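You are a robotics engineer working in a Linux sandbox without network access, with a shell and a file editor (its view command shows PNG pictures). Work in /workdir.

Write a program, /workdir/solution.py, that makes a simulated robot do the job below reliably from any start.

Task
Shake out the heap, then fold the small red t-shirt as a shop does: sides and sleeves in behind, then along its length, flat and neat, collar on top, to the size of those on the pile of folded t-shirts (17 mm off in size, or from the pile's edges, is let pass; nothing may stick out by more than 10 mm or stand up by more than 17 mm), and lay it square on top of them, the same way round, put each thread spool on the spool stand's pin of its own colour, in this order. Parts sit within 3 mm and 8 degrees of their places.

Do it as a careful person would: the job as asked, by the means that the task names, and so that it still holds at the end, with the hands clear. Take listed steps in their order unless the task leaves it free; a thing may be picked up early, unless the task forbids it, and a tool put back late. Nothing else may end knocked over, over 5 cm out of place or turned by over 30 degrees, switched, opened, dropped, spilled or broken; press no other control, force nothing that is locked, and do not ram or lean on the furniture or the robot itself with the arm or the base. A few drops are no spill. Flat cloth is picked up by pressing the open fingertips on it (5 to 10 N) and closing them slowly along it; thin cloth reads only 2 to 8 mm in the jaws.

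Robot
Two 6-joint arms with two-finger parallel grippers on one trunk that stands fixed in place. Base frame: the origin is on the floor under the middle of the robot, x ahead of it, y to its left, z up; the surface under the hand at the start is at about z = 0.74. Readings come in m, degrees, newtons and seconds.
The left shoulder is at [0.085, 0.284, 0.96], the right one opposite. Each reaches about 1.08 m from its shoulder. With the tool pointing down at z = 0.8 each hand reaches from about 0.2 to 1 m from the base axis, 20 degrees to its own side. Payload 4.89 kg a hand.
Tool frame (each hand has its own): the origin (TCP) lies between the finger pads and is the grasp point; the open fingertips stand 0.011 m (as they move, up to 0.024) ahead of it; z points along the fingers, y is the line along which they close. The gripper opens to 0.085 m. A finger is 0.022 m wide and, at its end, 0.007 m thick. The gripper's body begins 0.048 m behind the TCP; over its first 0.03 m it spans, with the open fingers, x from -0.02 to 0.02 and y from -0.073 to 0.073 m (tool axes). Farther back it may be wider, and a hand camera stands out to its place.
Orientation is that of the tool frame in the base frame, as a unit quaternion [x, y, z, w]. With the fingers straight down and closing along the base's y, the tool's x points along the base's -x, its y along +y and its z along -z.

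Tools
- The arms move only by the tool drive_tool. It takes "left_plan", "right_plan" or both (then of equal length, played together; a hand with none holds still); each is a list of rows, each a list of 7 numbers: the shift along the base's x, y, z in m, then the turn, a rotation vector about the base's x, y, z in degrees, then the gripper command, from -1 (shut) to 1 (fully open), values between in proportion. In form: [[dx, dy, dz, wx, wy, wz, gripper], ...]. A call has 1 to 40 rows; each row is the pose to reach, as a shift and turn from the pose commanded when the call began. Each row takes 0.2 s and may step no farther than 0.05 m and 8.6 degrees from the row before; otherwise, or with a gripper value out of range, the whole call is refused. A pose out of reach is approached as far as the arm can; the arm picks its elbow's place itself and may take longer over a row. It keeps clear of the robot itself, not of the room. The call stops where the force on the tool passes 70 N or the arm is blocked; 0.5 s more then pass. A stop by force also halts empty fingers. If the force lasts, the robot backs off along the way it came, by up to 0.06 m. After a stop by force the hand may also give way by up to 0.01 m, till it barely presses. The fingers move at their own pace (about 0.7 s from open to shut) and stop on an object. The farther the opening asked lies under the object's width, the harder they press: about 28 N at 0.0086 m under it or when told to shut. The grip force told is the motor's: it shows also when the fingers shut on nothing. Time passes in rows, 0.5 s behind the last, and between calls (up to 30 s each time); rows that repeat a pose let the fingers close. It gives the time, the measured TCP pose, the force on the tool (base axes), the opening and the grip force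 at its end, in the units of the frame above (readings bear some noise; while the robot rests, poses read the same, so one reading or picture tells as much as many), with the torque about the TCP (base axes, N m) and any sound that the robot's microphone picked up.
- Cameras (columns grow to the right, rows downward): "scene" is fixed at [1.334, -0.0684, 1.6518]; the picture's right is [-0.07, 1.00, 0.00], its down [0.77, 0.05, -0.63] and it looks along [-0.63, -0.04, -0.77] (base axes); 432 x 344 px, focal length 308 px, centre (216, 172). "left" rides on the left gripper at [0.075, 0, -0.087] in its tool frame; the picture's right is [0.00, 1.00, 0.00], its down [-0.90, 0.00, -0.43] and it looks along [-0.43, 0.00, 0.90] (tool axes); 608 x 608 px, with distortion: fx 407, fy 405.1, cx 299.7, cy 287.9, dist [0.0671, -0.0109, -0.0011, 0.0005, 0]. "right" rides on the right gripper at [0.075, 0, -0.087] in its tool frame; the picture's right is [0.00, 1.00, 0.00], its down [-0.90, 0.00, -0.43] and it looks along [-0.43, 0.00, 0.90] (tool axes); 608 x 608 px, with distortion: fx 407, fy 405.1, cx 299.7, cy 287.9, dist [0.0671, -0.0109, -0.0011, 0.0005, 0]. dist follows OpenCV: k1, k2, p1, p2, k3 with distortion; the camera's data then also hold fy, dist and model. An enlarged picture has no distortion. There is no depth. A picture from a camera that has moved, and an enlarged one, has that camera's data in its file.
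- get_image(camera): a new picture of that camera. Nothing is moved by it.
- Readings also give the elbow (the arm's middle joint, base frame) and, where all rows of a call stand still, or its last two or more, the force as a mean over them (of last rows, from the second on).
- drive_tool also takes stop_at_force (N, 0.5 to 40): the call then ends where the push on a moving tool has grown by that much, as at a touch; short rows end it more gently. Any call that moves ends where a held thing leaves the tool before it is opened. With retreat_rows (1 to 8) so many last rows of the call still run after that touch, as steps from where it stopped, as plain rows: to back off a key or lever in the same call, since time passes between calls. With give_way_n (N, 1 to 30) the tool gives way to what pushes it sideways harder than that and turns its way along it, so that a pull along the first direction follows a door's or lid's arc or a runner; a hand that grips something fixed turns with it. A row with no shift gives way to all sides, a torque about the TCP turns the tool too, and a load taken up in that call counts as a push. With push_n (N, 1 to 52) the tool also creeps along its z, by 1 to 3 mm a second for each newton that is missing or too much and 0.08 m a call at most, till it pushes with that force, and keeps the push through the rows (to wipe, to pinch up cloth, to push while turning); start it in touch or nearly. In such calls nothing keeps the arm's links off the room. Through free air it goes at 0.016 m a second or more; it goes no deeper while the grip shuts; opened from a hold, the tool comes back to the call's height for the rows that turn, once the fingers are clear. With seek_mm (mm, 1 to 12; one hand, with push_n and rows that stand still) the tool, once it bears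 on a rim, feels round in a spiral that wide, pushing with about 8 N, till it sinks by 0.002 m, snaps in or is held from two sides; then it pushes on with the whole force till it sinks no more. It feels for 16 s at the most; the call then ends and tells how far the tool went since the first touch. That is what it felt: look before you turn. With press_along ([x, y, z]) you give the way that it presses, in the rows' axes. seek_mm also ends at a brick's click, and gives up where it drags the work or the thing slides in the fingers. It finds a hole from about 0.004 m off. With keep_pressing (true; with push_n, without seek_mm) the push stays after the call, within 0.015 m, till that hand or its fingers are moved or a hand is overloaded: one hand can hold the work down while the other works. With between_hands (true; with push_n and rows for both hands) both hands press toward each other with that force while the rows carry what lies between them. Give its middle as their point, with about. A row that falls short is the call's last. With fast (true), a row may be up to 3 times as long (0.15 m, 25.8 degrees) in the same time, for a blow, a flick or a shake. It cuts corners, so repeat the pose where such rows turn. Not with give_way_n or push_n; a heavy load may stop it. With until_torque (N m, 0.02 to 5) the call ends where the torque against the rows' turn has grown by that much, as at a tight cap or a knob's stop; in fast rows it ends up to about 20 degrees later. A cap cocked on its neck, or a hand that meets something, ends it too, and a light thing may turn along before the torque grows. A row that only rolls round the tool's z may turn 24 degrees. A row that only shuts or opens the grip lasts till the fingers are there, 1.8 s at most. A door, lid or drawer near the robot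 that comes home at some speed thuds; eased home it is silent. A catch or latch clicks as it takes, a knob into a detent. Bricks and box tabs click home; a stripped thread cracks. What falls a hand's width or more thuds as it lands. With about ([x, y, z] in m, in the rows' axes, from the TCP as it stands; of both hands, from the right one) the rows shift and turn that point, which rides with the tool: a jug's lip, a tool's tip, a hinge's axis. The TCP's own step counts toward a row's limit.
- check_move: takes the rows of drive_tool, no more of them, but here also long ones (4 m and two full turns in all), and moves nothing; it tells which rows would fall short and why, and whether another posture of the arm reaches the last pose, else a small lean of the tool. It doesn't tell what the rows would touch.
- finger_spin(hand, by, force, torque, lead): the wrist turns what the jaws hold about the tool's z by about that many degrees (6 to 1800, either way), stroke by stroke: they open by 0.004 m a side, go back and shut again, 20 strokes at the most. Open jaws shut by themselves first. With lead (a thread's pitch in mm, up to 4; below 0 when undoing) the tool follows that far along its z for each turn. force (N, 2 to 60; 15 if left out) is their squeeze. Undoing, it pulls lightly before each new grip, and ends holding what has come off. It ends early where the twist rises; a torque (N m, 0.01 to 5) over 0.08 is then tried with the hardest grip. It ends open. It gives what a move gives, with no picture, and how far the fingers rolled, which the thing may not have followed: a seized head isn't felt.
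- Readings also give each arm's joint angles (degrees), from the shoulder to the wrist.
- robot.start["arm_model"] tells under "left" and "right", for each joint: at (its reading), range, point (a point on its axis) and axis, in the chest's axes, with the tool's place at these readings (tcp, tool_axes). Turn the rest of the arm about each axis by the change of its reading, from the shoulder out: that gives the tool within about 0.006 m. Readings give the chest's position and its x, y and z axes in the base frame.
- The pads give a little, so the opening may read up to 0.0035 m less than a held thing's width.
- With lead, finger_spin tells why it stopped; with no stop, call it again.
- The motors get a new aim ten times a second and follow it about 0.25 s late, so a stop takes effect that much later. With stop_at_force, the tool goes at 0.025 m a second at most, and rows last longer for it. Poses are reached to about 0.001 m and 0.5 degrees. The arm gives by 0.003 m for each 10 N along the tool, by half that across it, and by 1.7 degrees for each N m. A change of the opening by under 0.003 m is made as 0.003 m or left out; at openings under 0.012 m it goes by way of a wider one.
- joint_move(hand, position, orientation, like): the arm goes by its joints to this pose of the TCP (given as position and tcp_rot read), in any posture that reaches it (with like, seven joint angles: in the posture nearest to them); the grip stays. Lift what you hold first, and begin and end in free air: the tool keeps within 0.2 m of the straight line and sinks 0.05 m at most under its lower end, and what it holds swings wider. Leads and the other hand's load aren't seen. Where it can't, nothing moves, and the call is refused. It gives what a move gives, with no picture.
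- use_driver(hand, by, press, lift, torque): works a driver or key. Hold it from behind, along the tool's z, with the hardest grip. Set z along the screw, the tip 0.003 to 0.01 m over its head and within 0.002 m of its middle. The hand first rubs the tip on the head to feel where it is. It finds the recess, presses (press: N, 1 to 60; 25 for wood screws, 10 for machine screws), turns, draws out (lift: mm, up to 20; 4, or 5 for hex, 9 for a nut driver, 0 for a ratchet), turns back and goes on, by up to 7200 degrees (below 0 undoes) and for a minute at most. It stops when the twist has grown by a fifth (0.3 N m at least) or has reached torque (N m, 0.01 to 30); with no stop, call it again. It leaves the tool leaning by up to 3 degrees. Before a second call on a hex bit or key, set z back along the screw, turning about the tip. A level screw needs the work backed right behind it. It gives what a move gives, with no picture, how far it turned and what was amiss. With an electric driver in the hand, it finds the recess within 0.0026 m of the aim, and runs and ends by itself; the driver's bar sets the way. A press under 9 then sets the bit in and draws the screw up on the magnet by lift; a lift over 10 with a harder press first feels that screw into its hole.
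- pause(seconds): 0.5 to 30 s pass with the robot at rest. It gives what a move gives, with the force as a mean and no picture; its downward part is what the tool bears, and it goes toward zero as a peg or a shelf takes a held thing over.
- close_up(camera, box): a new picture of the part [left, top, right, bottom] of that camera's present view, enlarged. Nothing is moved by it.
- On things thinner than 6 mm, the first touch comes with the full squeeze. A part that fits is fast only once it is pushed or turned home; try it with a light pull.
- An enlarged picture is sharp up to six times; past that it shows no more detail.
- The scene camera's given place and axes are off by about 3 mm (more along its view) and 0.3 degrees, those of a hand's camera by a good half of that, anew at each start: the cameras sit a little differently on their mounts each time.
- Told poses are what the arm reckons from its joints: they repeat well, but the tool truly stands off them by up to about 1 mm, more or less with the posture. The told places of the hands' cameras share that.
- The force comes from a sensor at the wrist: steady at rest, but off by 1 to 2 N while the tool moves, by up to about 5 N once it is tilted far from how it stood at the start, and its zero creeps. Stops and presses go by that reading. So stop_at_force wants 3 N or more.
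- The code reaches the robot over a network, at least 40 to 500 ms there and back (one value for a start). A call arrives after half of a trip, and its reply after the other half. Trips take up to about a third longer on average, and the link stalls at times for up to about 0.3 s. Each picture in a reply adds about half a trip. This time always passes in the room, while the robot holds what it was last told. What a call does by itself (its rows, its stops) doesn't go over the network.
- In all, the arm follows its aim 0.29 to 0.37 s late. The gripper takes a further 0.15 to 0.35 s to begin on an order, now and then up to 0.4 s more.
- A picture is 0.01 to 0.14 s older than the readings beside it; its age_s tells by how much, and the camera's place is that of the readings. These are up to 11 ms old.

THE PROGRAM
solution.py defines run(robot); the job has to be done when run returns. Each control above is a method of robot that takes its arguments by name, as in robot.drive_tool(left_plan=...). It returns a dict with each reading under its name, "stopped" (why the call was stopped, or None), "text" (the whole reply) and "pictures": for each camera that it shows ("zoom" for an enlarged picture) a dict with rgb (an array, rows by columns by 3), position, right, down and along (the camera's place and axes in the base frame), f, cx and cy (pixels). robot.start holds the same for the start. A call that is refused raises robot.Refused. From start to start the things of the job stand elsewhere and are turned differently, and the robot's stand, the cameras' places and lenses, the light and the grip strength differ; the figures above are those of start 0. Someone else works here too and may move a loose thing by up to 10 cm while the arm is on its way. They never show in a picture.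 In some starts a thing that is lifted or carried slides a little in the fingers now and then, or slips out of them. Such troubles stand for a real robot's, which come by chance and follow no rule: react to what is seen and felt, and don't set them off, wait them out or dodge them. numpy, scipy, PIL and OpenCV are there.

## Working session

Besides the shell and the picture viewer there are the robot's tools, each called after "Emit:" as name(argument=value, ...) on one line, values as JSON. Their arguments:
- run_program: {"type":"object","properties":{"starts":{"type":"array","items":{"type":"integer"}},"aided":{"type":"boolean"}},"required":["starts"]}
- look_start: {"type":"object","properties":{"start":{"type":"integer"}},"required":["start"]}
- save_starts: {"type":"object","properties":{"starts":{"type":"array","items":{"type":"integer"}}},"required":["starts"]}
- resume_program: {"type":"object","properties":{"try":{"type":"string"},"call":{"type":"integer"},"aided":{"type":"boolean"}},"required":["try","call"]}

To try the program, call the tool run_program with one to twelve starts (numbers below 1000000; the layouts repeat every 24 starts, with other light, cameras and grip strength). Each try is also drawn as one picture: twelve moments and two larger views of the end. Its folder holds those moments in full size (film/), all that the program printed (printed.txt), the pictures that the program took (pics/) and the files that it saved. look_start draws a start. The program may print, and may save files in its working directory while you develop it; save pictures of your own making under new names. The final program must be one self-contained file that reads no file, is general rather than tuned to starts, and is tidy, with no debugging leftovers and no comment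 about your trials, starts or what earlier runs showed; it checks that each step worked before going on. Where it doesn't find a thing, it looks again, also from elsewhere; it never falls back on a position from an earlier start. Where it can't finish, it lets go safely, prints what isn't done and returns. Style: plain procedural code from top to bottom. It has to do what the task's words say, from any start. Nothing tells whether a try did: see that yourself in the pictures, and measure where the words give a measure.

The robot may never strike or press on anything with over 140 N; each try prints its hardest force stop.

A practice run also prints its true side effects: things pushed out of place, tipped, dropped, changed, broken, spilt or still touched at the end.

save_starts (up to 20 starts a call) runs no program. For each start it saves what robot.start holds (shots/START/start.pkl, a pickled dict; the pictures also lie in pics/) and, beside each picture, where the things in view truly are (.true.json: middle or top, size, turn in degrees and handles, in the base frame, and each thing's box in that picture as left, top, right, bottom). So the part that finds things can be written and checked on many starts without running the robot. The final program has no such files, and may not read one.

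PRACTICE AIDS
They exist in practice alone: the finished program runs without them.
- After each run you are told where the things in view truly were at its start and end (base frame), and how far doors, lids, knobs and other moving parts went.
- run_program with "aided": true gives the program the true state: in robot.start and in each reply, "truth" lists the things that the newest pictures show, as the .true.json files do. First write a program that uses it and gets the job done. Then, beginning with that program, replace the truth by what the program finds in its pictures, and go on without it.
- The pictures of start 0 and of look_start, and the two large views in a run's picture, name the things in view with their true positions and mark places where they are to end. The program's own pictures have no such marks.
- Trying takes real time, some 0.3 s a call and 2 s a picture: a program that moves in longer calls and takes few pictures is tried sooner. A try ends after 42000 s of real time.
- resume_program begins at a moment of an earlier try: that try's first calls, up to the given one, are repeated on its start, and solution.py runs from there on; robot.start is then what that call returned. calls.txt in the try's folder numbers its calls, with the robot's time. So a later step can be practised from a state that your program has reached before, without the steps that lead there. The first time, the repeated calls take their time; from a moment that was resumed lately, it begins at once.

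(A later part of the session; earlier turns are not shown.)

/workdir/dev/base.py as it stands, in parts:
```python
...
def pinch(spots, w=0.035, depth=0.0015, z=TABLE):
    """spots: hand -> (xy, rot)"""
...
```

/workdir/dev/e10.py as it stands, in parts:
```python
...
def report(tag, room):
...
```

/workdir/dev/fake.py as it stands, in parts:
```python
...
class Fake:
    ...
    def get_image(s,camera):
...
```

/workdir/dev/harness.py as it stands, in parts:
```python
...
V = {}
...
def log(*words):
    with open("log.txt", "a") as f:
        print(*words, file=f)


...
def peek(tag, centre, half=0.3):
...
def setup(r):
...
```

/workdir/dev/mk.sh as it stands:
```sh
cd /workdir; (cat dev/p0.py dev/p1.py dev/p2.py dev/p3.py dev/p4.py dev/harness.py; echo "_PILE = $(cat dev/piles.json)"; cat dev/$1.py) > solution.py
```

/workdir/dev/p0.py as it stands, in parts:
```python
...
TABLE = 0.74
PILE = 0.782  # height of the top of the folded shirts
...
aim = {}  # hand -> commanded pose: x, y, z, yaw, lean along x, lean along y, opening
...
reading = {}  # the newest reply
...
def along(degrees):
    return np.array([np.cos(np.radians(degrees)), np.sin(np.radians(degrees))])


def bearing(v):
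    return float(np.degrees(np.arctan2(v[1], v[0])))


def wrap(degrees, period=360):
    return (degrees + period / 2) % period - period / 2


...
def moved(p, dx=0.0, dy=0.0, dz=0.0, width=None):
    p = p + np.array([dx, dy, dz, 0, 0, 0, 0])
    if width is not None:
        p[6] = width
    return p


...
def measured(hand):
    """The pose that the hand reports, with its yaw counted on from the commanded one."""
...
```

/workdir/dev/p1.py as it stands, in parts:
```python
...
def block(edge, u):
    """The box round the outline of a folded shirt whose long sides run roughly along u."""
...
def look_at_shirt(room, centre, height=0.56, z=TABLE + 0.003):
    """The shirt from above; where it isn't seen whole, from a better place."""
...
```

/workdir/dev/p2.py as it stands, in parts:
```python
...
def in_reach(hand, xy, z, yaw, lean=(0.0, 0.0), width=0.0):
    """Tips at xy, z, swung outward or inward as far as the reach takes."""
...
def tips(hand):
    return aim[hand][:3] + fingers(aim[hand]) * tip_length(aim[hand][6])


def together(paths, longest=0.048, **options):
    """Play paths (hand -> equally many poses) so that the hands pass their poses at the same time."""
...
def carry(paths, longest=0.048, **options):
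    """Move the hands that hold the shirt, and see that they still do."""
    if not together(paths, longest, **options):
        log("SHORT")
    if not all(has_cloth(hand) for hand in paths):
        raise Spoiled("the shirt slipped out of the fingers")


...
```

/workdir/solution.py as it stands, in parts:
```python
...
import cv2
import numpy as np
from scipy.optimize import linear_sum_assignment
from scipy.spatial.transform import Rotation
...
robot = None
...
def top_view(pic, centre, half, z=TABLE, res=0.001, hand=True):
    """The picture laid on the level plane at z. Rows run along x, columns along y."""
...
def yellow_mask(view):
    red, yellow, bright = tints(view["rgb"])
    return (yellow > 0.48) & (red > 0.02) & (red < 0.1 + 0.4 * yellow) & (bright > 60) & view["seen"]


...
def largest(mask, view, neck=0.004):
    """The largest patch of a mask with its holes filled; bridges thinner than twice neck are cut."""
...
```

```bash
cd /workdir; cat dev/p3.py dev/p4.py; cat dev/e8.py; cat dev/grid.py; ls runs | tail -15; head -c 700 dev/rooms.txt
```

```text
# ---------------------------------------------------------------- finding the spools and their pins

SPOOL_RADIUS, SPOOL_LENGTH, HOLE_RADIUS = 0.0125, 0.036, 0.0037
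BOARD, STAND, PIN = 0.749, 0.762, 0.791  # heights of their tops
DISC_RADIUS = 0.019  # of the coloured disc round each pin
PINS = np.array([(-40, -54), (-40, 0), (-40, 54), (0, -27), (0, 27), (40, -54), (40, 54)]) / 1000
THREADS = {"red": (1.1, 0.15), "orange": (0.65, 0.85), "yellow": (0.22, 1.1), "green": (-0.45, 0.57),
           "blue": (-0.3, -0.4), "purple": (0.45, -0.55), "black": (0.08, 0.08)}  # redness and yellowness
WAYS = along(np.arange(0, 360, 5)).T


def sample(view, points):
    """The colours of a top view at these points."""
    cells = ((points - view["origin"]) / view["res"]).astype(np.float32)
    return cv2.remap(view["rgb"], cells[..., 1], cells[..., 0], cv2.INTER_LINEAR).astype(np.float32)


def tint_of(colours):
    r, g, b = np.median(colours.reshape(-1, 3), 0) + 6
    return np.log([r / g, g / b])


def unlikeness(tint, colour):
    """How far a tint is from a thread's colour, which glare may pale and shade may deepen."""
    grey = np.array(THREADS["black"])
    full = np.array(THREADS[colour]) - grey
    share = np.clip((tint - grey) @ full / max(full @ full, 1e-6), 0.4, 1.6)
    return np.linalg.norm(tint - grey - share * full)


def edge_score(view, points, normals):
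    """For each place, how well the edges round it match an outline of points with normals (1 at best)."""
    if "slope" not in view:
        image = np.log(cv2.GaussianBlur(view["rgb"].astype(np.float32), (0, 0), 0.8) + 12)
        gx, gy = (cv2.Sobel(image, cv2.CV_32F, *order) / 8 for order in ((0, 1), (1, 0)))
        view["slope"] = ((gx + 1j * gy) ** 2).sum(-1) / ((gx ** 2 + gy ** 2).sum(-1) + 0.0012) * view["seen"]
    size = int(np.abs(points).max() / view["res"]) + 3
    cells = np.stack(np.mgrid[-size:size + 1, -size:size + 1], -1)
    weights = np.exp(-((cells[:, :, None] - points / view["res"]) ** 2).sum(-1) / 1.3)
    kernel = weights @ (normals @ [1, 1j]) ** 2 / weights.sum()
    return sum(cv2.filter2D(part(view["slope"]).astype(np.float32), -1, part(kernel).astype(np.float32))
               for part in (np.real, np.imag))


def fit_rim(view, centre, radius):
    """The exact middle of a round edge near centre, and the share of the edge that agrees with it."""
    for span in (0.004, 0.002):
        radii = radius + np.linspace(-span, span, 33)
        profile = cv2.GaussianBlur(sample(view, centre + WAYS[:, None] * radii[None, :, None]), (5, 1), 0)
        step = np.linalg.norm(profile[:, 4:] - profile[:, :-4], axis=-1)
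        weight = np.maximum(step - 0.7 * step.max(1, keepdims=True), 0) + 1e-9
        found = (weight * radii[2:-2]).sum(1) / weight.sum(1)
        terms, good = np.c_[WAYS, np.ones(len(WAYS))], np.ones(len(WAYS), bool)
        for slack in (0.002, 0.001, 0.0006, 0.0005):
            fit = np.linalg.lstsq(terms[good], found[good], rcond=None)[0]
            good = np.abs(terms @ fit - found) < slack
        centre = centre + fit[:2]
    return centre, good.mean()


def see_pins(pic, centre, half):
    """The places of the stand's seven pins, or None."""
    view = top_view(pic, centre, half, STAND)
    score, best, pins = edge_score(view, DISC_RADIUS * WAYS, WAYS), 0.3, None
    for turn in range(0, 360, 2):
        pattern = PINS @ np.array([along(turn), along(turn + 90)])
        total = sum(np.roll(score, -np.round(pin / view["res"]).astype(int), (0, 1)) for pin in pattern) / len(PINS)
        if total.max() > best:
            best, pins = total.max(), pattern + view["xy"].reshape(-1, 2)[total.argmax()]
    V["stand"] = round(float(best), 2)
    if pins is None:
        return None
    view = top_view(pic, pins.mean(0), 0.11, STAND, 0.0005)
    fits = [fit_rim(view, pin, DISC_RADIUS) for pin in pins]
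    V["q"] = [round(f[1], 2) for f in fits]
    return np.array([place if share > 0.6 else pin for pin, (place, share) in zip(pins, fits)])


def see_upright(pic, centre, half):
    """The places of the standing spools, known by their round ends with a hole in the middle."""
    view = top_view(pic, centre, half, BOARD + SPOOL_LENGTH)
    score = edge_score(view, SPOOL_RADIUS * WAYS, WAYS) + edge_score(view, HOLE_RADIUS * WAYS, WAYS)
    V["up"] = np.round(np.sort(score[(score > 1.0) & (score == cv2.dilate(score, disc(10)))])[::-1], 2)
    return list(view["xy"][(score > 1.33) & (score == cv2.dilate(score, disc(10)))])


def see_patches(pic, centre, half, pins):
    """The places of patches as large as a spool that are neither table, board nor stand."""
    view = top_view(pic, centre, half, TABLE + SPOOL_RADIUS)
    ground = largest(table_mask(view), view)
    if not ground.any():
        return []
    free = np.zeros(ground.shape, np.uint8)
    cv2.fillConvexPoly(free, cv2.convexHull(cv2.findNonZero(ground.astype(np.uint8))), 1)
    middle, size, turn = cv2.minAreaRect(((pins - view["origin"]) / view["res"])[:, ::-1].astype(np.float32))
    cv2.fillConvexPoly(free, cv2.boxPoints((middle, np.add(size, 0.054 / view["res"]), turn)).astype(np.int32), 0)
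    red, yellow, bright = tints(view["rgb"])
    red, yellow = red - np.median(red[ground]), yellow - np.median(yellow[ground])
    other = (np.hypot(red - np.clip(red, 0, 0.2), yellow) > 0.3) | (bright < 0.4 * np.median(bright[ground]))
    count, labels = cv2.connectedComponents(cv2.morphologyEx(free * (other & view["seen"]), cv2.MORPH_OPEN, disc(6)))
    return [view["xy"][labels == k].mean(0) for k in range(1, count) if 0.00025 < area(labels == k, view) < 0.003]


def see_lying(pic, centre, half, foot):
    """Middle and bearing of the axis of a spool that lies near centre, seen from straight above, or None."""
    view = top_view(pic, centre, half, foot + SPOOL_RADIUS)
    marks = [(a, b, 0, 1) for a in np.linspace(-0.017, 0.017, 24) for b in (-SPOOL_RADIUS, SPOOL_RADIUS)]
    marks += [(a, b, 1, 0) for a in (-0.0183, -0.015, 0.015, 0.0183) for b in np.linspace(-0.01, 0.01, 12)]
    marks, best, found = np.array(marks), 0.5, None
    for turn in range(0, 180, 3):
        axes = np.array([along(turn), along(turn + 90)])
        score = edge_score(view, marks[:, :2] @ axes, marks[:, 2:] @ axes)
        if score.max() > best:
            best, found = score.max(), (view["xy"].reshape(-1, 2)[score.argmax()], turn)
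    V["lying"] = round(float(best), 2)
    return found


def held_tint():
    """The tint of the thread between the left hand's fingers."""
    pic, ahead = picture("left"), along(aim["left"][3])
    points = [(*(b * left_of(ahead) - 0.0115 * ahead), z)
              for b in np.linspace(-0.004, 0.004, 7) for z in np.linspace(-0.006, 0.006, 7)]
    pixels = project(pic, tips("left") + points).astype(int)
    return tint_of(pic["rgb"][pixels[:, 1], pixels[:, 0]])


# ---------------------------------------------------------------- putting the spools on their pins

CARRY = 0.83  # height of the fingertips at which a held spool clears the others
LOOKS = [(0, 0), (0, -0.2), (0.2, 0), (0, 0.15), (-0.08, 0), (0.25, -0.25), (0, -0.4)]  # from the spools' corner


def touch_down(p):
    """Lower the left hand gently to a pose. Tells whether it got there without meeting anything."""
    return move({"left": p}, stop_at_force=4)


def holds(size=2 * SPOOL_RADIUS):
    return size - 0.005 < reading["left_width"] < size + 0.003


def release(opening):
    p = moved(aim["left"], width=opening)
    play({"left": [p] + line(p, moved(p, dz=0.07), 0.025)})


def take(p, opening, size=2 * SPOOL_RADIUS):
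    """Shut the fingers on a spool at a pose. Where that fails they open and rise again."""
    down = moved(p, width=opening)
    play({"left": route("left", [moved(down, dz=0.075), moved(down, dz=0.035)])})
    if touch_down(down):
        play({"left": [moved(p, width=0.0)]})
        if holds(size):
            return True
    release(opening)
    return False


def clearest(place, grips, opening, things):
    """Of the grips (yaw, height of the tips) the first whose fingers keep clear of things (place, radius)."""
    def clearance(p):
        corners = [place + side * (opening / 2 + 0.005) * along(p[3] + 90) + edge * along(p[3])
                   for side in (-1, 1) for edge in (-0.007, 0.007)]
        return min([0.012] + [np.linalg.norm(corner - at) - radius for corner in corners for at, radius in things])

    poses = [tips_at(place, z, yaw, -lean * along(yaw)) for lean in sorted(range(-30, 41, 5), key=abs) for yaw, z in grips]
    return max((p for p in poses if reachable("left", p)), key=clearance, default=None)


def carrying(grip, xy, z, yaw):
    """The pose that has the tips at xy, z and holds a thing as level as it was in the pose grip."""
    return tips_at(xy, z, yaw, (grip[4:6] @ along(grip[3])) * along(yaw))


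def on_stand(stand, place):
    return cv2.pointPolygonTest(cv2.convexHull(stand["pins"].astype(np.float32)), tuple(map(float, place)), True) > -0.025


def find_stand(room):
    """The stand's pins and their colours. The left camera is calibrated on it."""
    for offset in LOOKS:
        centre = room["spools"] + offset
        pics = [look("left", centre, 0.44)]
        pins = see_pins(pics[0], centre, 0.28)
        if pins is None:
            continue
        middle = lambda places: None if places is None else places.mean(0)
        pics += calibrate("left", pins.mean(0), 0.22, lambda pic: middle(see_pins(pic, pins.mean(0), 0.2)))
        seen = []
        for pic in pics:
            places = see_pins(pic, pins.mean(0), 0.2)
            if places is not None:
                view = top_view(pic, places.mean(0), 0.11, STAND)
                seen.append([tint_of(sample(view, (place + 0.014 * WAYS)[None])) for place in places])
        deepest = [max(looks, key=lambda tint: np.linalg.norm(tint - THREADS["black"])) for looks in zip(*seen)]
        order = linear_sum_assignment([[unlikeness(tint, colour) for colour in THREADS] for tint in deepest])[1]
        log("discs", [(list(THREADS)[k], np.round(t, 2).tolist()) for k, t in zip(order, deepest)], camera_shift)
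        return {"pins": pins, "colours": [list(THREADS)[k] for k in order], "filled": set(), "missed": set()}
    raise Stuck("the spool stand is not to be seen")


def look_over_spools(stand, centre):
    """Bring the stand's record up to date, and list the loose spools that stand and those that may lie."""
    pic = look("left", centre, 0.44)
    pins = see_pins(pic, centre, 0.28)
    upright = see_upright(pic, centre, 0.34)
    log("overview", V["stand"], V["up"])
    if pins is not None:
        stand["pins"] = pins
    patches = [place for place in see_patches(pic, centre, 0.34, stand["pins"])
               if all(np.linalg.norm(place - other) > 0.025 for other in upright)]
    eye = pic["position"]
    for k in list(stand["filled"]):
        top = eye[:2] + (stand["pins"][k] - eye[:2]) * (1 + (STAND - BOARD) / (eye[2] - STAND - SPOOL_LENGTH))
        others = [place for place in upright if np.linalg.norm(place - top) > 0.006]
        if pins is not None and len(others) == len(upright):
            stand["filled"].remove(k)
        upright = others
    return upright, patches


def fetch_lying(stand, place, axis, others, spot, across, by_sides):
    """Lay a lying spool at the spot, with its axis across. Tells whether it was brought there."""
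    foot = STAND if on_stand(stand, place) else TABLE
    things = [(other, 0.017) for other in others]
    for k, pin in enumerate(stand["pins"]):
        things.append((pin, 0.028 if foot == TABLE else SPOOL_RADIUS if k in stand["filled"] else HOLE_RADIUS))
    grips = [(wrap(axis + 90, 180), foot + 0.01), (wrap(axis, 180), foot + 0.006)]
    grip = clearest(place, grips[by_sides:], 0.05, things)
    if grip is None:
        return False
    by_ends = grip[3] == grips[0][0]
    size = SPOOL_LENGTH if by_ends else 2 * SPOOL_RADIUS
    if not take(grip, size + 0.013, size):
        return False
    down = carrying(grip, spot, TABLE + 0.001, across - 90 * by_ends)
    brought = play({"left": route("left", [moved(grip, dz=0.065), moved(down, dz=0.08), moved(down, dz=0.03)], 0.03)})
    if brought:
        touch_down(down)
    release(size + 0.013)
    return brought


def stand_up(room, stand, place, axis, others, by_sides):
    """Bring a lying spool to the free lane and tip it upright there. Tells where it stands, or None."""
    spot = np.array([max(room["near"] + 0.15, 0.52), room["left"] - 0.15])
    across = bearing(spot - base["left"][:2]) + 90
    if not fetch_lying(stand, place, axis, others, spot, across, by_sides):
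        return None
    found = see_lying(look("left", spot, 0.24, aim["left"][3]), spot, 0.05, TABLE)
    log("lying again", V["lying"], found, spot, across)
    if found is None or abs(wrap(found[1] - across, 180)) > 25:
        return None
    place, yaw = found[0], across + wrap(found[1] - across, 180)
    ahead = along(yaw)
    grip, down = tips_at(place - 0.006 * ahead, TABLE + 0.0025, yaw, -50 * ahead), tips_at(place, TABLE + 0.001, yaw, 40 * ahead)
    if not take(grip, 0.05):
        return None
    if play({"left": route("left", [moved(grip, dz=0.04), moved(down, dz=0.045), moved(down, dz=0.018)], 0.02)}):
        touch_down(down)
    release(0.05)
    return place


def thread_on(stand, k, grip):
    """Lower the held spool over a pin; one that was missed before is felt for. Tells whether it went on."""
    for _ in range(3):
        above = moved(viewing("left", stand["pins"][k], 0.22), width=0.0)
        pins = see_pins(picture("left"), stand["pins"][k], 0.2) if move({"left": above}, 0.03) and holds() else None
        if pins is None:
            return False
        shift, stand["pins"] = np.linalg.norm(pins[k] - stand["pins"][k]), pins
        if shift < 0.015:
            break
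    at = lambda z: carrying(grip, stand["pins"][k], z, 0.0)
    if not play({"left": route("left", [at(CARRY), at(PIN + 0.03)], 0.03)}):
        return False
    touch_down(at(STAND + 0.01))
    log("inserted to", round(tips("left")[2], 4))
    if tips("left")[2] > PIN + 0.004 and holds() and k in stand["missed"]:
        play({"left": [aim["left"]] * 2}, push_n=5, seek_mm=4)
        log("sought to", np.round(tips("left") - [*pins[k], 0], 4))
    if tips("left")[2] > PIN + 0.004:
        stand["missed"].add(k)
        return False
    return True


def put_spool(stand, place, others):
    """Take a standing spool and put it on the pin of its colour."""
    pic = look("left", place, 0.22)
    near = sorted(see_upright(pic, place, 0.06), key=lambda seen: np.linalg.norm(seen - place))
    if not near:
        return
    place = fit_rim(top_view(pic, near[0], 0.03, BOARD + SPOOL_LENGTH, 0.0005), near[0], SPOOL_RADIUS)[0]
    things = [(other, SPOOL_RADIUS) for other in [*stand["pins"], *others] if np.linalg.norm(other - place) > 0.012]
    z = (STAND if on_stand(stand, place) else BOARD) + 0.015
    grip = clearest(place, [(yaw, z) for yaw in sorted(range(-90, 91, 15), key=abs)], 0.04, things)
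    if grip is None or not take(grip, 0.04):
        return
    if move({"left": carrying(grip, place, CARRY, grip[3])}, 0.025):
        tint = held_tint()
        k = min(set(range(len(PINS))) - stand["filled"], key=lambda k: unlikeness(tint, stand["colours"][k]))
        log("colour", stand["colours"][k], np.round(tint, 2), sorted((round(unlikeness(tint, c), 2), c) for c in THREADS)[:2], "grip", np.round(grip[3:6]))
        if thread_on(stand, k, grip):
            stand["filled"].add(k)
            release(0.036)
            return
    if holds():  # set it back, to take it afresh
        back = [carrying(grip, tips("left")[:2], CARRY, aim["left"][3]), carrying(grip, place, CARRY, grip[3]), moved(grip, dz=0.02)]
        if play({"left": route("left", back, 0.03)}):
            touch_down(moved(grip, dz=-0.012))
    release(0.04)


def put_spools(room):
    room["spools"] = np.array([room["near"] + 0.16, room["left"] + 0.09])
    stand, misses, blanks = find_stand(room), 0, []
    for attempt in range(36):
        upright, patches = look_over_spools(stand, room["spools"] + LOOKS[misses % len(LOOKS)])
        patches = [place for place in patches if all(np.linalg.norm(place - blank) > 0.015 for blank in blanks)]
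        log("filled", stand["filled"], "upright", np.round(upright, 3).tolist(), "patches", np.round(patches, 3).tolist())
        if len(stand["filled"]) == len(PINS):
            return
        if upright:
            place = min(upright, key=lambda place: np.linalg.norm(place - stand["pins"].mean(0)))
            put_spool(stand, place, upright + patches)
            continue
        if patches:
            blanks.append(patches.pop(attempt % len(patches)))
            found = see_lying(look("left", blanks[-1], 0.24), blanks[-1], 0.05, TABLE)
        else:  # a spool that has slipped may lie between the pins
            misses += 1
            middle = stand["pins"].mean(0)
            found = see_lying(look("left", middle, 0.3), middle, 0.11, STAND) if misses % len(LOOKS) == 1 else None
        log("lying", V["lying"], found)
        if found:
            misses, blanks = 0, [blank for blank in blanks if np.linalg.norm(blank - found[0]) > 0.04]
            place = stand_up(room, stand, *found, patches, attempt % 3 == 2)
            if place is not None:
                put_spool(stand, place, patches)
    missing = [colour for k, colour in enumerate(stand["colours"]) if k not in stand["filled"]]
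    raise Stuck("these spools are not on their pins: " + ", ".join(missing))
def run(r):
    setup(r)
    room = survey()
    L = layout(r)
    log("room", room, camera_shift, _COR.get(L), _PILE.get(str(L)))
    move({"right": pose((0.45, min(room["right"] - 0.1, -0.35)), 1.1)})
    try:
        put_spools(room)
        print("done")
    except Stuck as why:
        print(why)
import sys,glob,cv2,numpy as np,re
# grid.py run tag cols size [crop]
run,tags,cols,size=sys.argv[1],sys.argv[2].split(','),int(sys.argv[3]),int(sys.argv[4])
crop=float(sys.argv[5]) if len(sys.argv)>5 else 1
only=sys.argv[6].split(',') if len(sys.argv)>6 else None
ims=[]
for d in sorted(glob.glob(f'runs/{run}_*'),key=lambda d:int(re.findall(r'\d+',d)[-1])):
    s=re.findall(r'\d+',d)[-1]
    if only and s not in only: continue
    for t in tags:
        fs=sorted(glob.glob(f'{d}/k_{t}.png')) or [None]
        for f in fs:
            c=np.zeros((size,size,3),np.uint8); hh=1
            if f:
                im=cv2.imread(f); h,w=im.shape[:2]
                if h==w and crop<1: m=int(h*(1-crop)/2); im=im[m:h-m,m:w-m]; h,w=im.shape[:2]
                k=size/max(h,w); im=cv2.resize(im,(int(w*k),int(h*k)),interpolation=cv2.INTER_AREA); c[:im.shape[0],:im.shape[1]]=im; hh=im.shape[0]
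            cv2.putText(c,s+' '+(f.split('k_')[-1][:-4] if f else t),(3,15),0,0.5,(0,255,255),1); ims.append((c,hh))
while len(ims)%cols: ims.append((np.zeros((size,size,3),np.uint8),1))
cv2.imwrite('view/m.png',np.vstack([np.hstack([x[0][:max(y[1] for y in ims[i:i+cols])] for x in ims[i:i+cols]]) for i in range(0,len(ims),cols)]))
012_start7
012_start8
012_start9
013_start0
013_start1
013_start10
013_start13
013_start2
013_start20
013_start3
013_start4
013_start5
013_start7
013_start8
013_start9
from numpy import array
_ROOMS = {1: {'low': array([ 0.38 , -0.748]), 'high': array([1.056, 0.428]), 'heap': array([ 0.90221975, -0.48988563]), 'pile': array([ 0.53579859, -0.53577688]), 'rest': array([0.45      , 0.25332623, 1.05      , 0.        , 0.        ,
       0.        , 0.085     ]), 'near': np.float64(0.378), 'right': np.float64(-0.43067376574251764), 'left': np.float64(0.055326234257482405), 'collar': array([ 0.403     , -0.19467377]), 'stack': {'centre': array([ 0.53579859, -0.53577688]), 'u': array([ 0.97898013, -0.20395566]), 'v': array([0.20395566, 0.97898013]), 'length': np.float64(0.21961786356222013), 'width': np.float64(0.18062195646590096)}}, 2: {'low': array([ 0.28 , -0
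```

```bash
cd /workdir; grep -n "def take_by_fold" -A45 dev/old2_p2.py; sed -n 78,92p runs/013_start2/calls.txt
```

```text
246:def take_by_fold(packet, box, floor):
247-    """Pinch the middle of the folded end; the box's u points to the collar."""
248-    u, v = box["u"], box["v"]
249-    a, b = (packet["points"] - box["centre"]) @ u, (packet["points"] - box["centre"]) @ v
250-    spot = box["centre"] + (np.percentile(a[np.abs(b) < 0.02], 0.5) + 0.016) * u + b.mean() * v
251-    yaw = wrap(bearing(u), 180) - 90
252-    grip = in_reach("right", spot, floor + 0.006, yaw, 22 * u, 0.055)
253-    grip[2] += 0.0275 * np.sin(np.radians(abs(grip[4:6] @ u))) - 0.003 - 0.011 * np.sin(np.radians(np.hypot(*grip[4:6])))
254-    pinch({"right": grip}, box["centre"])
255-    carry({"right": [in_reach("right", spot + 0.05 * u, floor + 0.12, yaw, 15 * u), in_reach("right", spot + 0.12 * u, PILE + 0.27, yaw)]})
256-
257-
258-def lay_on_pile(pile, offset=(0.0, 0.0), turn=0.0):
259-    """Lower the hanging shirt, its collar first, drawing it along the pile."""
260-    u = along(bearing(pile["u"]) + turn)
261-    end, yaw = pile["centre"] + offset - 0.096 * u, wrap(bearing(u), 180) - 90
262-    way = [(0.27, 0.27, 0)] * 3 + [(0.27, 0.215, 6), (0.22, 0.195, 12), (0.17, 0.16, 18), (0.125, 0.12, 23), (0.08, 0.075, 29),
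263-                                   (0.04, 0.04, 35), (0.015, 0.022, 35), (0, 0.016, 35)]
264-    path = [in_reach("right", end + ahead * u, PILE + height, yaw, lean * u) for ahead, height, lean in way]
265-    carry({"right": path[:3]})
266-    peek("Ehang", (*tips("right")[:2], 0.92), 0.2)
267-    carry({"right": path[3:]})
268-    p = aim["right"]
269-    together({"right": [moved(p, width=0.03), moved(p, *-0.035 * u, 0.006, 0.03), moved(p, *-0.05 * u, 0.08, 0.03)]})
270-
271-
272-def pat(box, floor, height):
273-    """Press the folded shirt flat with the open fingertips, from the collar to the fold."""
274-    path = []
275-    for ahead in (0.08, 0.04, 0.0, -0.04, -0.085):
276-        down = in_reach("right", box["centre"] + ahead * box["u"], floor + height, wrap(bearing(box["u"]), 180), width=OPEN)
277-        path += [moved(down, dz=0.04), down, down, moved(down, dz=0.04)]
278-    together({"right": [moved(path[0], dz=0.03)]})
279-    together({"right": path})
78 183.1 s drive_tool
79 188.1 s drive_tool
80 190.8 s drive_tool
81 195.5 s drive_tool
82 195.6 s get_image
83 199.0 s drive_tool
84 200.6 s drive_tool
85 201.7 s drive_tool
86 204.8 s drive_tool
87 211.2 s drive_tool
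88 211.3 s close_up
89 214.4 s drive_tool
90 214.4 s get_image
91 215.5 s drive_tool
92 215.6 s close_up
```

```bash
cd /workdir; python3 dev/grid.py 013 Cpacket,Ehang0,Glaid,Hpatted 4 380 1 2,5,7,10; grep -n "get_image" runs/013_start7/calls.txt | sed -n 1,40p | tr '\n' ';'
```

```text
1:1 0.1 s get_image;4:4 3.6 s get_image;6:6 7.5 s get_image;8:8 13.7 s get_image;10:10 17.9 s get_image;12:12 20.6 s get_image;19:19 33.5 s get_image;29:29 60.3 s get_image;38:38 85.4 s get_image;51:51 111.9 s get_image;58:58 130.7 s get_image;71:71 170.2 s get_image;73:73 173.5 s get_image;81:81 192.5 s get_image;89:89 213.2 s get_image;92:92 214.9 s get_image;97:97 224.4 s get_image;100:100 226.2 s get_image;103:103 232.6 s get_image;104:104 232.9 s get_image;106:106 237.4 s get_image;108:108 240.5 s get_image;110:110 243.6 s get_image;112:112 247.3 s get_image;114:114 249.5 s get_image;115:115 249.8 s get_image;120:120 262.4 s get_image;121:121 262.7 s get_image;129:129 284.5 s get_image;139:139 308.2 s get_image;149:149 335.0 s get_image;159:159 359.0 s get_image;168:168 385.9 s get_image;178:178 409.5 s get_image;
```

View /workdir/view/m.png

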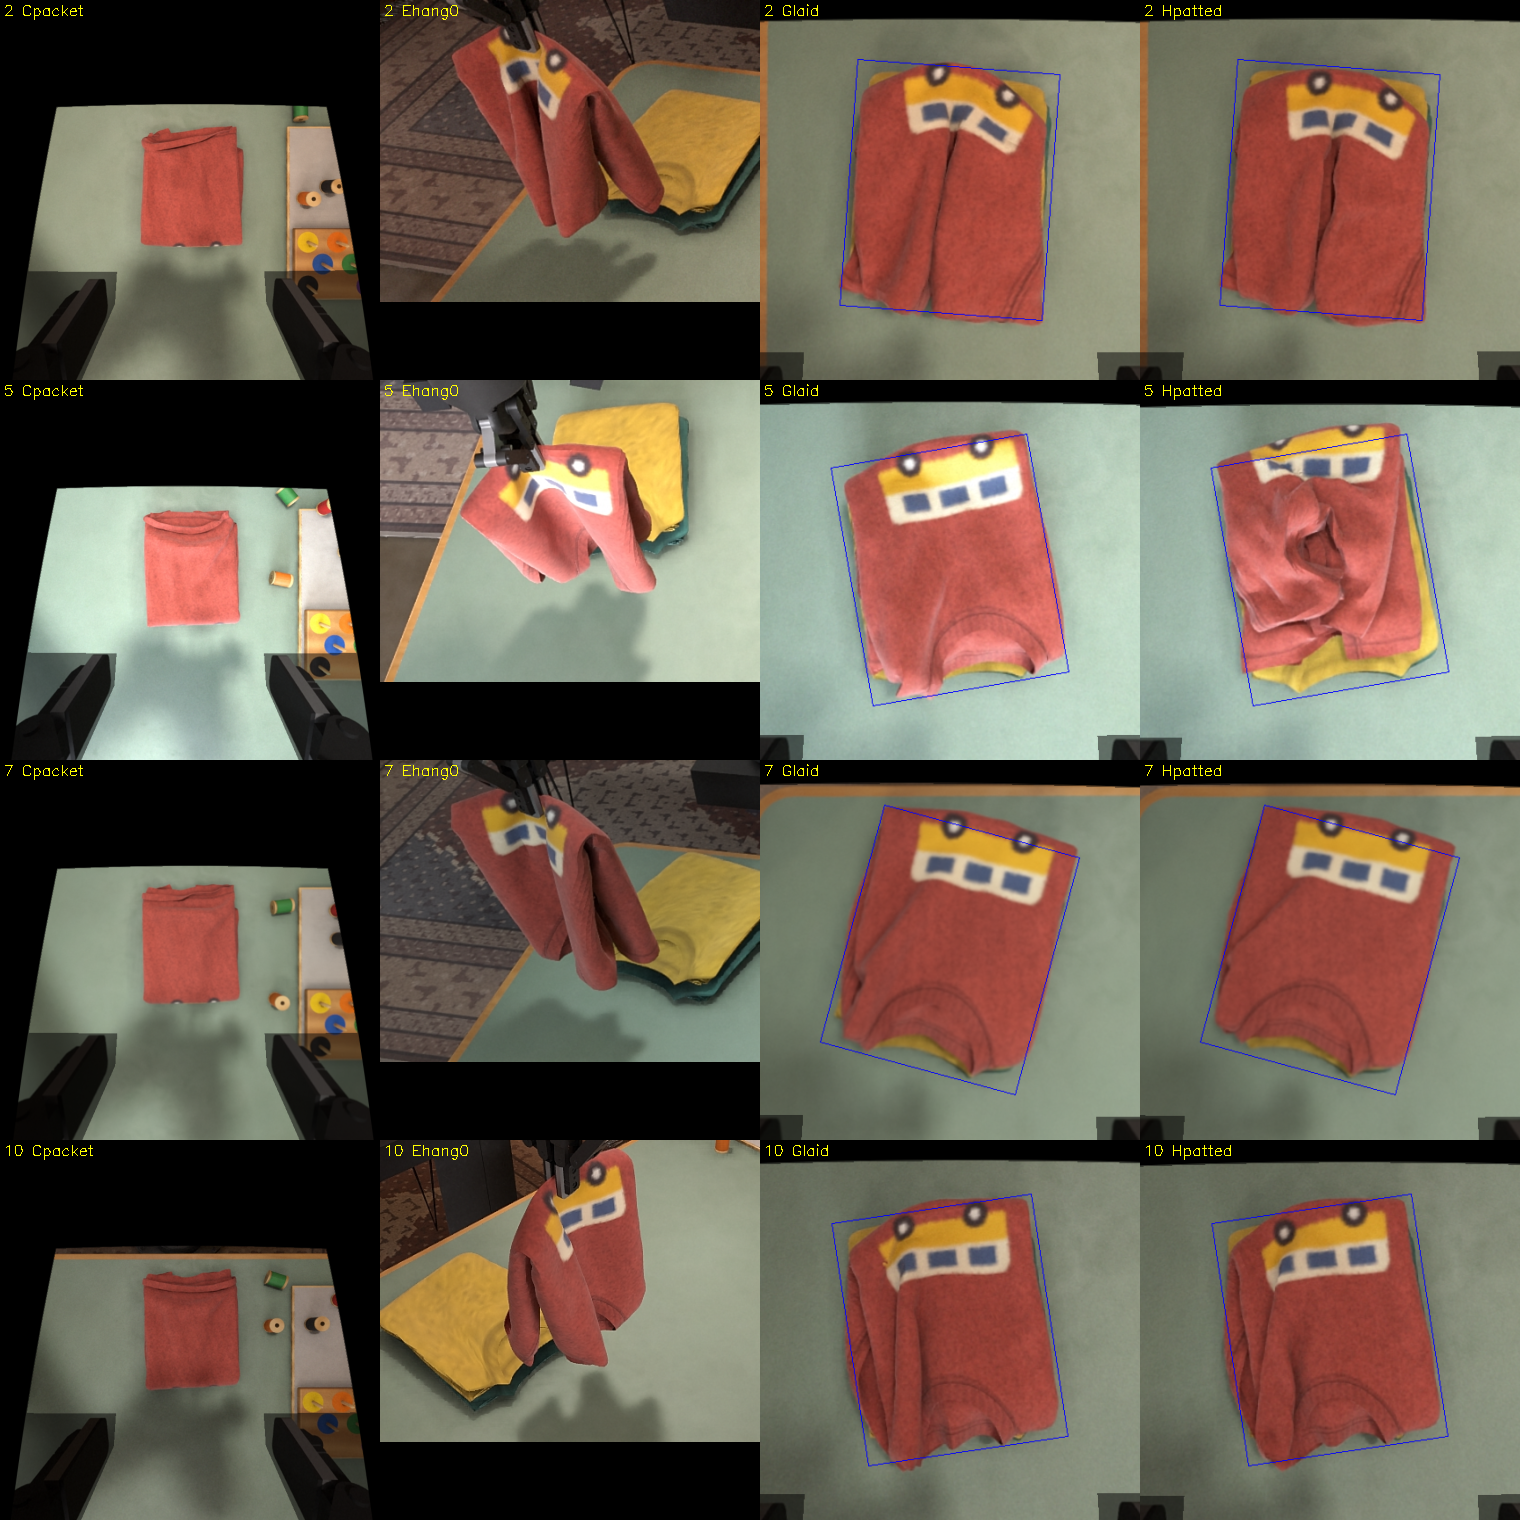

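```bash
cd /workdir; python3 - <<'E'
src=open('dev/e10.py').read()
head=src[:src.index('def run(r):')]
open('dev/helpers.py','w').write(head)
body='''
def lay(pile, turn=0.0):
    u = along(bearing(pile["u"]) + turn)
    way = [(0.27, 0.255, 0)] * V["wait"] + [(0.27, 0.215, 6), (0.22, 0.195, 12), (0.17, 0.16, 18), (0.125, 0.12, 23), (0.08, 0.075, 29),
           (0.04, 0.04, 35), (0.015, 0.022, 35), (0, 0.016, 35)]
    return [in_reach("right", pile["centre"] - (0.108 - V["deep"]) * pile["u"] + ahead * u, PILE + height, wrap(bearing(u), 180) - 90, lean * u)
            for ahead, height, lean in way]


def run(r):
    setup(r)
    V.update(VARIANT)
    here = reading["right_position"]
    L = WHICH[min(WHICH, key=lambda t: abs(t - reading["time_s"]))]
    room = _ROOMS[L]
    pile = room["stack"]
    log("VARIANT", L, V)
    packet = look_at_shirt(room, measured("right")[:2], 0.42, TABLE + 0.012)
    box = block(packet["edge"], np.array([-1.0, 0]))
    u, v = box["u"], box["v"]
    a, b = (packet["points"] - box["centre"]) @ u, (packet["points"] - box["centre"]) @ v
    spot = box["centre"] + (np.percentile(a, 0.5) + V["deep"]) * u + b.mean() * v
    yaw = wrap(bearing(u), 180) - 90
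    w = V["open"]
    grip = in_reach("right", spot, TABLE + 0.006, yaw, V["lean"] * u, w)
    grip[2] += w / 2 * np.sin(np.radians(abs(grip[4:6] @ u))) - 0.003 - 0.011 * np.sin(np.radians(np.hypot(*grip[4:6])))
    pinch({"right": grip}, box["centre"])
    peek("Dheld", (*tips("right")[:2], 0.78), 0.15)
    path = lay(pile)
    lift = [in_reach("right", spot + 0.05 * u, TABLE + 0.12, yaw, 15 * u), in_reach("right", spot + 0.12 * u, PILE + 0.25, yaw)]
    carry({"right": lift + path[:V["wait"]]}, V["step"], fast=V["step"] > 0.05)
    peek("Ehang", (*tips("right")[:2], 0.92), 0.2)
    carry({"right": path[V["wait"]:]})
    p, u = aim["right"], pile["u"]
    together({"right": [moved(p, width=0.03), moved(p, *-0.035 * u, 0.006, 0.03), moved(p, *-0.05 * u, 0.08, 0.03)]})
    s, box = report("Glaid", room)

WHICH = {195.6: 2, 192.5: 7}
'''
open('dev/e11_body.py','w').write(head+open('dev/rooms.txt').read()+body)
E
for s in 2 5 7 10 1 4 9 13 20; do echo $s $(grep -n "^packet" -B4 runs/013_start$s/log.txt | grep get_image | cut -c1-60); done
```

```text
2 114-#82 get_image t=None real=1 {'camera': 'right'}
5 114-#82 get_image t=None real=1 {'camera': 'right'}
7 113-#81 get_image t=None real=1 {'camera': 'right'}
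10 113-#81 get_image t=None real=1 {'camera': 'right'}
1 124-#88 get_image t=None real=1 {'camera': 'right'}
4 123-#88 get_image t=None real=1 {'camera': 'right'}
9 113-#82 get_image t=None real=1 {'camera': 'right'}
13 123-#88 get_image t=None real=1 {'camera': 'right'}
20 113-#82 get_image t=None real=1 {'camera': 'right'}
```

```bash
cd /workdir; for sc in "2 81" "5 81" "7 80" "10 80" "1 87" "4 87" "9 81" "13 87" "20 81"; do set -- $sc; echo $1 $(sed -n ${2}p runs/013_start$1/calls.txt); done
python3 - <<'E'
s=open('/workdir/dev/e11_body.py').read()
s=s.replace('''def run(r):
    setup(r)
''','''def run(r):
    r.start.setdefault("chest position", [0, 0, 0.96])
    first = dict(r.start)
    r.start["pictures"] = r.get_image(camera="scene")["pictures"]
    setup(r)
''')
s=s.replace('''    here = reading["right_position"]
    L = WHICH[min(WHICH, key=lambda t: abs(t - reading["time_s"]))]
''','''    truth = robot.get_image(camera="scene")["truth"]
    ys = [x for x in truth if "yellow" in x["name"] and "shirt" in x["name"]]
    pic = r.start["pictures"]["scene"]
    seen = find_table_pile(pic)
    L = min(_ROOMS, key=lambda k: np.linalg.norm(_ROOMS[k]["pile"] - seen))
    log("seen", seen, _ROOMS[L]["pile"])
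''')
s=s.replace('WHICH = {195.6: 2, 192.5: 7}\n','''
def find_table_pile(pic):
    view = top_view(pic, (0.65, -0.5), np.array([0.35, 0.4]), PILE, 0.004, hand=False)
    return view["xy"][largest(yellow_mask(view), view, 0.03)].mean(0)
''')
open('/workdir/dev/e11_body.py','w').write(s)
exec(open('/workdir/dev/rooms.txt').read().replace('_ROOMS =','import numpy as np\n_ROOMS ='))
for k,r in _ROOMS.items(): print(k, r['pile'].round(3), r['near'], r['collar'].round(3), r['stack']['u'].round(2))
E
cat > dev/var.sh <<'E'
cd /workdir; (cat dev/$1_body.py; echo; echo "VARIANT = dict($2)") > dev/$1.py; sh dev/mk.sh $1; python3 -c "import ast;ast.parse(open('solution.py').read())"
E
sh dev/var.sh e11 "deep=0.016, open=0.055, lean=22, wait=1, step=0.048"
```

```text
2 81 195.5 s drive_tool
5 81 207.8 s drive_tool
7 80 192.4 s drive_tool
10 80 182.3 s drive_tool
1 87 241.1 s drive_tool
4 87 223.6 s drive_tool
9 81 210.2 s drive_tool
13 87 239.7 s drive_tool
20 81 198.9 s drive_tool
1 [ 0.536 -0.536] 0.378 [ 0.403 -0.195] [ 0.98 -0.2 ]
2 [ 0.491 -0.36 ] 0.2799999999999999 [0.345 0.013] [ 1.   -0.07]
4 [ 0.559 -0.503] 0.38199999999999995 [ 0.407 -0.15 ] [ 0.99 -0.15]
5 [ 0.518 -0.34 ] 0.27999999999999997 [0.345 0.002] [0.99 0.17]
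7 [ 0.445 -0.448] 0.27599999999999997 [ 0.345 -0.109] [ 0.96 -0.26]
9 [ 0.52  -0.609] 0.33 [ 0.355 -0.258] [0.91 0.42]
10 [ 0.575 -0.366] 0.37800000000000006 [ 0.403 -0.055] [0.99 0.15]
13 [ 0.654 -0.316] 0.428 [0.453 0.051] [ 0.88 -0.48]
20 [ 0.388 -0.688] 0.23000000000000004 [ 0.345 -0.342] [0.97 0.25]
```

Emit:
resume_program(try="013_start2", call=81, aided=true)

```text
start 2: the program ran to its end; ended at 220 s after 17 calls; force stops 0; side effects: none; picture: runs/014_start2/film.png
truly, at the start (base frame, m): small red t-shirt middle [0.798, -0.351, 0.772], its own corners (two of the hem, then the upper outer ends) [[0.724, -0.322, 0.741], [0.794, -0.345, 0.741], [0.803, -0.461, 0.741], [0.78, -0.258, 0.741]], the middle of its top edge [0.866, -0.406, 0.745], 20% lying open; red thread spool middle [0.346, 0.407, 0.767], turned -92.0 degrees; orange thread spool middle [0.477, 0.334, 0.767], turned 90.0 degrees; yellow thread spool middle [0.423, 0.446, 0.767], turned 90.0 degrees; green thread spool middle [0.311, 0.328, 0.752], turned -89.0 degrees; blue thread spool middle [0.345, 0.495, 0.752], turned 12.0 degrees; purple thread spool middle [0.477, 0.446, 0.767], turned 90.0 degrees; black thread spool middle [0.455, 0.378, 0.767], turned 111.0 degrees; spool stand middle [0.597, 0.39, 0.77], turned -90.0 degrees; grey sewing board middle [0.505, 0.39, 0.744], turned -90.0 degrees
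truly, at the end (base frame, m): small red t-shirt middle [0.495, -0.36, 0.8], its own corners (two of the hem, then the upper outer ends) [[0.625, -0.339, 0.768], [0.588, -0.438, 0.783], [0.497, -0.38, 0.792], [0.545, -0.412, 0.809]], the middle of its top edge [0.591, -0.363, 0.803], 26% lying open; red thread spool middle [0.346, 0.407, 0.767], turned -92.0 degrees; orange thread spool middle [0.477, 0.334, 0.767], turned 90.0 degrees; yellow thread spool middle [0.423, 0.446, 0.767], turned 90.0 degrees; green thread spool middle [0.311, 0.328, 0.752], turned -89.0 degrees; blue thread spool middle [0.345, 0.495, 0.752], turned 12.0 degrees; purple thread spool middle [0.477, 0.446, 0.767], turned 90.0 degrees; black thread spool middle [0.455, 0.378, 0.767], turned 111.0 degrees; folded t-shirt middle [0.492, -0.361, 0.771], turned -95.0 degrees; grey sewing board middle [0.505, 0.39, 0.744], turned -90.0 degrees; folded t-shirt middle [0.502, -0.363, 0.75], turned -98.0 degrees; spool stand middle [0.597, 0.39, 0.77], turned -90.0 degrees
```

Emit:
resume_program(try="013_start5", call=81, aided=true)

```text
start 5: the program ran to its end; ended at 233 s after 17 calls; force stops 0; side effects: none; picture: runs/015_start5/film.png
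truly, at the start (base frame, m): small red t-shirt middle [0.797, -0.331, 0.772], its own corners (two of the hem, then the upper outer ends) [[0.72, -0.311, 0.741], [0.791, -0.326, 0.741], [0.814, -0.44, 0.741], [0.767, -0.241, 0.741]], the middle of its top edge [0.87, -0.378, 0.745], 21% lying open; red thread spool middle [0.341, 0.349, 0.767], turned 38.0 degrees; orange thread spool middle [0.475, 0.268, 0.752], turned -11.0 degrees; yellow thread spool middle [0.423, 0.446, 0.767], turned 90.0 degrees; green thread spool middle [0.316, 0.28, 0.752], turned 130.0 degrees; blue thread spool middle [0.345, 0.465, 0.767], turned -18.0 degrees; purple thread spool middle [0.477, 0.446, 0.767], turned 90.0 degrees; black thread spool middle [0.423, 0.39, 0.767], turned 90.0 degrees; spool stand middle [0.597, 0.39, 0.77], turned -90.0 degrees; grey sewing board middle [0.505, 0.39, 0.744], turned -90.0 degrees; folded t-shirt middle [0.52, -0.34, 0.771], turned -81.0 degrees; folded t-shirt middle [0.531, -0.329, 0.75], turned -84.0 degrees
truly, at the end (base frame, m): small red t-shirt middle [0.507, -0.338, 0.797], its own corners (two of the hem, then the upper outer ends) [[0.59, -0.307, 0.793], [0.628, -0.402, 0.799], [0.508, -0.273, 0.794], [0.553, -0.381, 0.795]], the middle of its top edge [0.602, -0.302, 0.785], 26% lying open; red thread spool middle [0.341, 0.349, 0.767], turned 38.0 degrees; orange thread spool middle [0.475, 0.268, 0.752], turned -11.0 degrees; yellow thread spool middle [0.423, 0.446, 0.767], turned 90.0 degrees; green thread spool middle [0.316, 0.28, 0.752], turned 130.0 degrees; blue thread spool middle [0.345, 0.465, 0.767], turned -18.0 degrees; purple thread spool middle [0.477, 0.446, 0.767], turned 90.0 degrees; black thread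 spool middle [0.423, 0.39, 0.767], turned 90.0 degrees; folded t-shirt middle [0.52, -0.34, 0.771], turned -81.0 degrees; grey sewing board middle [0.505, 0.39, 0.744], turned -90.0 degrees; folded t-shirt middle [0.531, -0.329, 0.75], turned -84.0 degrees; spool stand middle [0.597, 0.39, 0.77], turned -90.0 degrees
```

Emit:
resume_program(try="013_start10", call=80, aided=true)

```text
start 10: the program ran to its end; ended at 208 s after 17 calls; force stops 0; side effects: none; picture: runs/016_start10/film.png
truly, at the start (base frame, m): small red t-shirt middle [0.926, -0.414, 0.772], its own corners (two of the hem, then the upper outer ends) [[0.848, -0.427, 0.741], [0.919, -0.412, 0.741], [0.985, -0.508, 0.741], [0.864, -0.343, 0.741]], the middle of its top edge [1.012, -0.429, 0.745], 21% lying open; red thread spool middle [0.468, 0.34, 0.767], turned 90.0 degrees; orange thread spool middle [0.517, 0.215, 0.758], turned 126.0 degrees; yellow thread spool middle [0.523, 0.455, 0.752], turned -170.0 degrees; green thread spool middle [0.43, 0.222, 0.752], turned -18.0 degrees; blue thread spool middle [0.481, 0.398, 0.767], turned -97.0 degrees; purple thread spool middle [0.577, 0.396, 0.767], turned 90.0 degrees; black thread spool middle [0.514, 0.29, 0.767], turned -142.0 degrees; grey sewing board middle [0.605, 0.34, 0.744], turned -90.0 degrees; spool stand middle [0.697, 0.34, 0.77], turned -90.0 degrees; folded t-shirt middle [0.577, -0.367, 0.771], turned -82.0 degrees; folded t-shirt middle [0.589, -0.357, 0.75], turned -85.0 degrees
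truly, at the end (base frame, m): small red t-shirt middle [0.564, -0.365, 0.798], its own corners (two of the hem, then the upper outer ends) [[0.659, -0.301, 0.785], [0.659, -0.382, 0.788], [0.598, -0.344, 0.797], [0.621, -0.416, 0.807]], the middle of its top edge [0.669, -0.355, 0.784], 25% lying open; red thread spool middle [0.468, 0.34, 0.767], turned 90.0 degrees; orange thread spool middle [0.517, 0.215, 0.758], turned 126.0 degrees; yellow thread spool middle [0.523, 0.455, 0.752], turned -170.0 degrees; green thread spool middle [0.43, 0.222, 0.752], turned -18.0 degrees; blue thread spool middle [0.481, 0.398, 0.767], turned -97.0 degrees; purple thread spool middle [0.577, 0.396, 0.767], turned 90.0 degrees; black thread spool middle [0.514, 0.29, 0.767], turned -142.0 degrees; folded t-shirt middle [0.577, -0.367, 0.771], turned -82.0 degrees; folded t-shirt middle [0.589, -0.357, 0.75], turned -85.0 degrees; grey sewing board middle [0.605, 0.34, 0.744], turned -90.0 degrees; spool stand middle [0.697, 0.34, 0.77], turned -90.0 degrees
```

```bash
cd /workdir; ls runs | tail -4; cat > dev/res.sh <<'E'
cd /workdir; for d in $(ls -d runs/0* | tail -$1); do echo $d; grep -E "^(VARIANT|RESULT|TRUE|held|SHORT|SPOILED|PUSH)" $d/log.txt | cut -c1-220; done
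E
sh dev/res.sh 3; sed -i "s/glob.glob(f'runs\/{run}_\*'),key=lambda d:int(re.findall(r'\\\\d+',d)\[-1\]))/[x for r in run.split(',') for x in glob.glob(f'runs\/{r}_*')],key=lambda d:(int(re.findall(r'\\\\d+',d)[-1]),d))/" dev/grid.py; sed -n 7p dev/grid.py; python3 dev/grid.py 014,015,016 Dheld,Ehang,Glaid 3 400
```

```text
013_start9
014_start2
015_start5
016_start10
runs/014_start2
VARIANT 2 {'deep': 0.016, 'open': 0.055, 'lean': 22, 'wait': 1, 'step': 0.048}
held {'right': (0.0041, -0.9)}
RESULT Glaid off [ 10.8  -2.  -10.6] size [228. 202.]
TRUE Glaid top 52 neck (100, 5) corners [(-95, -82), (-74, 88), (92, -82), (109, 77)] hem [(132, 31), (102, -70)]
runs/015_start5
VARIANT 5 {'deep': 0.016, 'open': 0.055, 'lean': 22, 'wait': 1, 'step': 0.048}
held {'right': (0.0061, 0.5)}
RESULT Glaid off [-3.7 -0.1 -1.6] size [225. 177.]
TRUE Glaid top 45 neck (89, 23) corners [(-112, 82), (-103, -79), (96, -88), (104, 66)] hem [(76, 20), (97, -80)]
runs/016_start10
VARIANT 10 {'deep': 0.016, 'open': 0.055, 'lean': 22, 'wait': 1, 'step': 0.048}
held {'right': (0.004, -0.4)}
RESULT Glaid off [-6.7  2.7  3.1] size [228. 179.]
TRUE Glaid top 37 neck (95, -3) corners [(-107, -76), (-106, 82), (95, 86), (99, -78)] hem [(93, 52), (81, -28)]
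for d in sorted([x for r in run.split(',') for x in glob.glob(f'runs/{r}_*')],key=lambda d:(int(re.findall(r'\d+',d)[-1]),d)):
```

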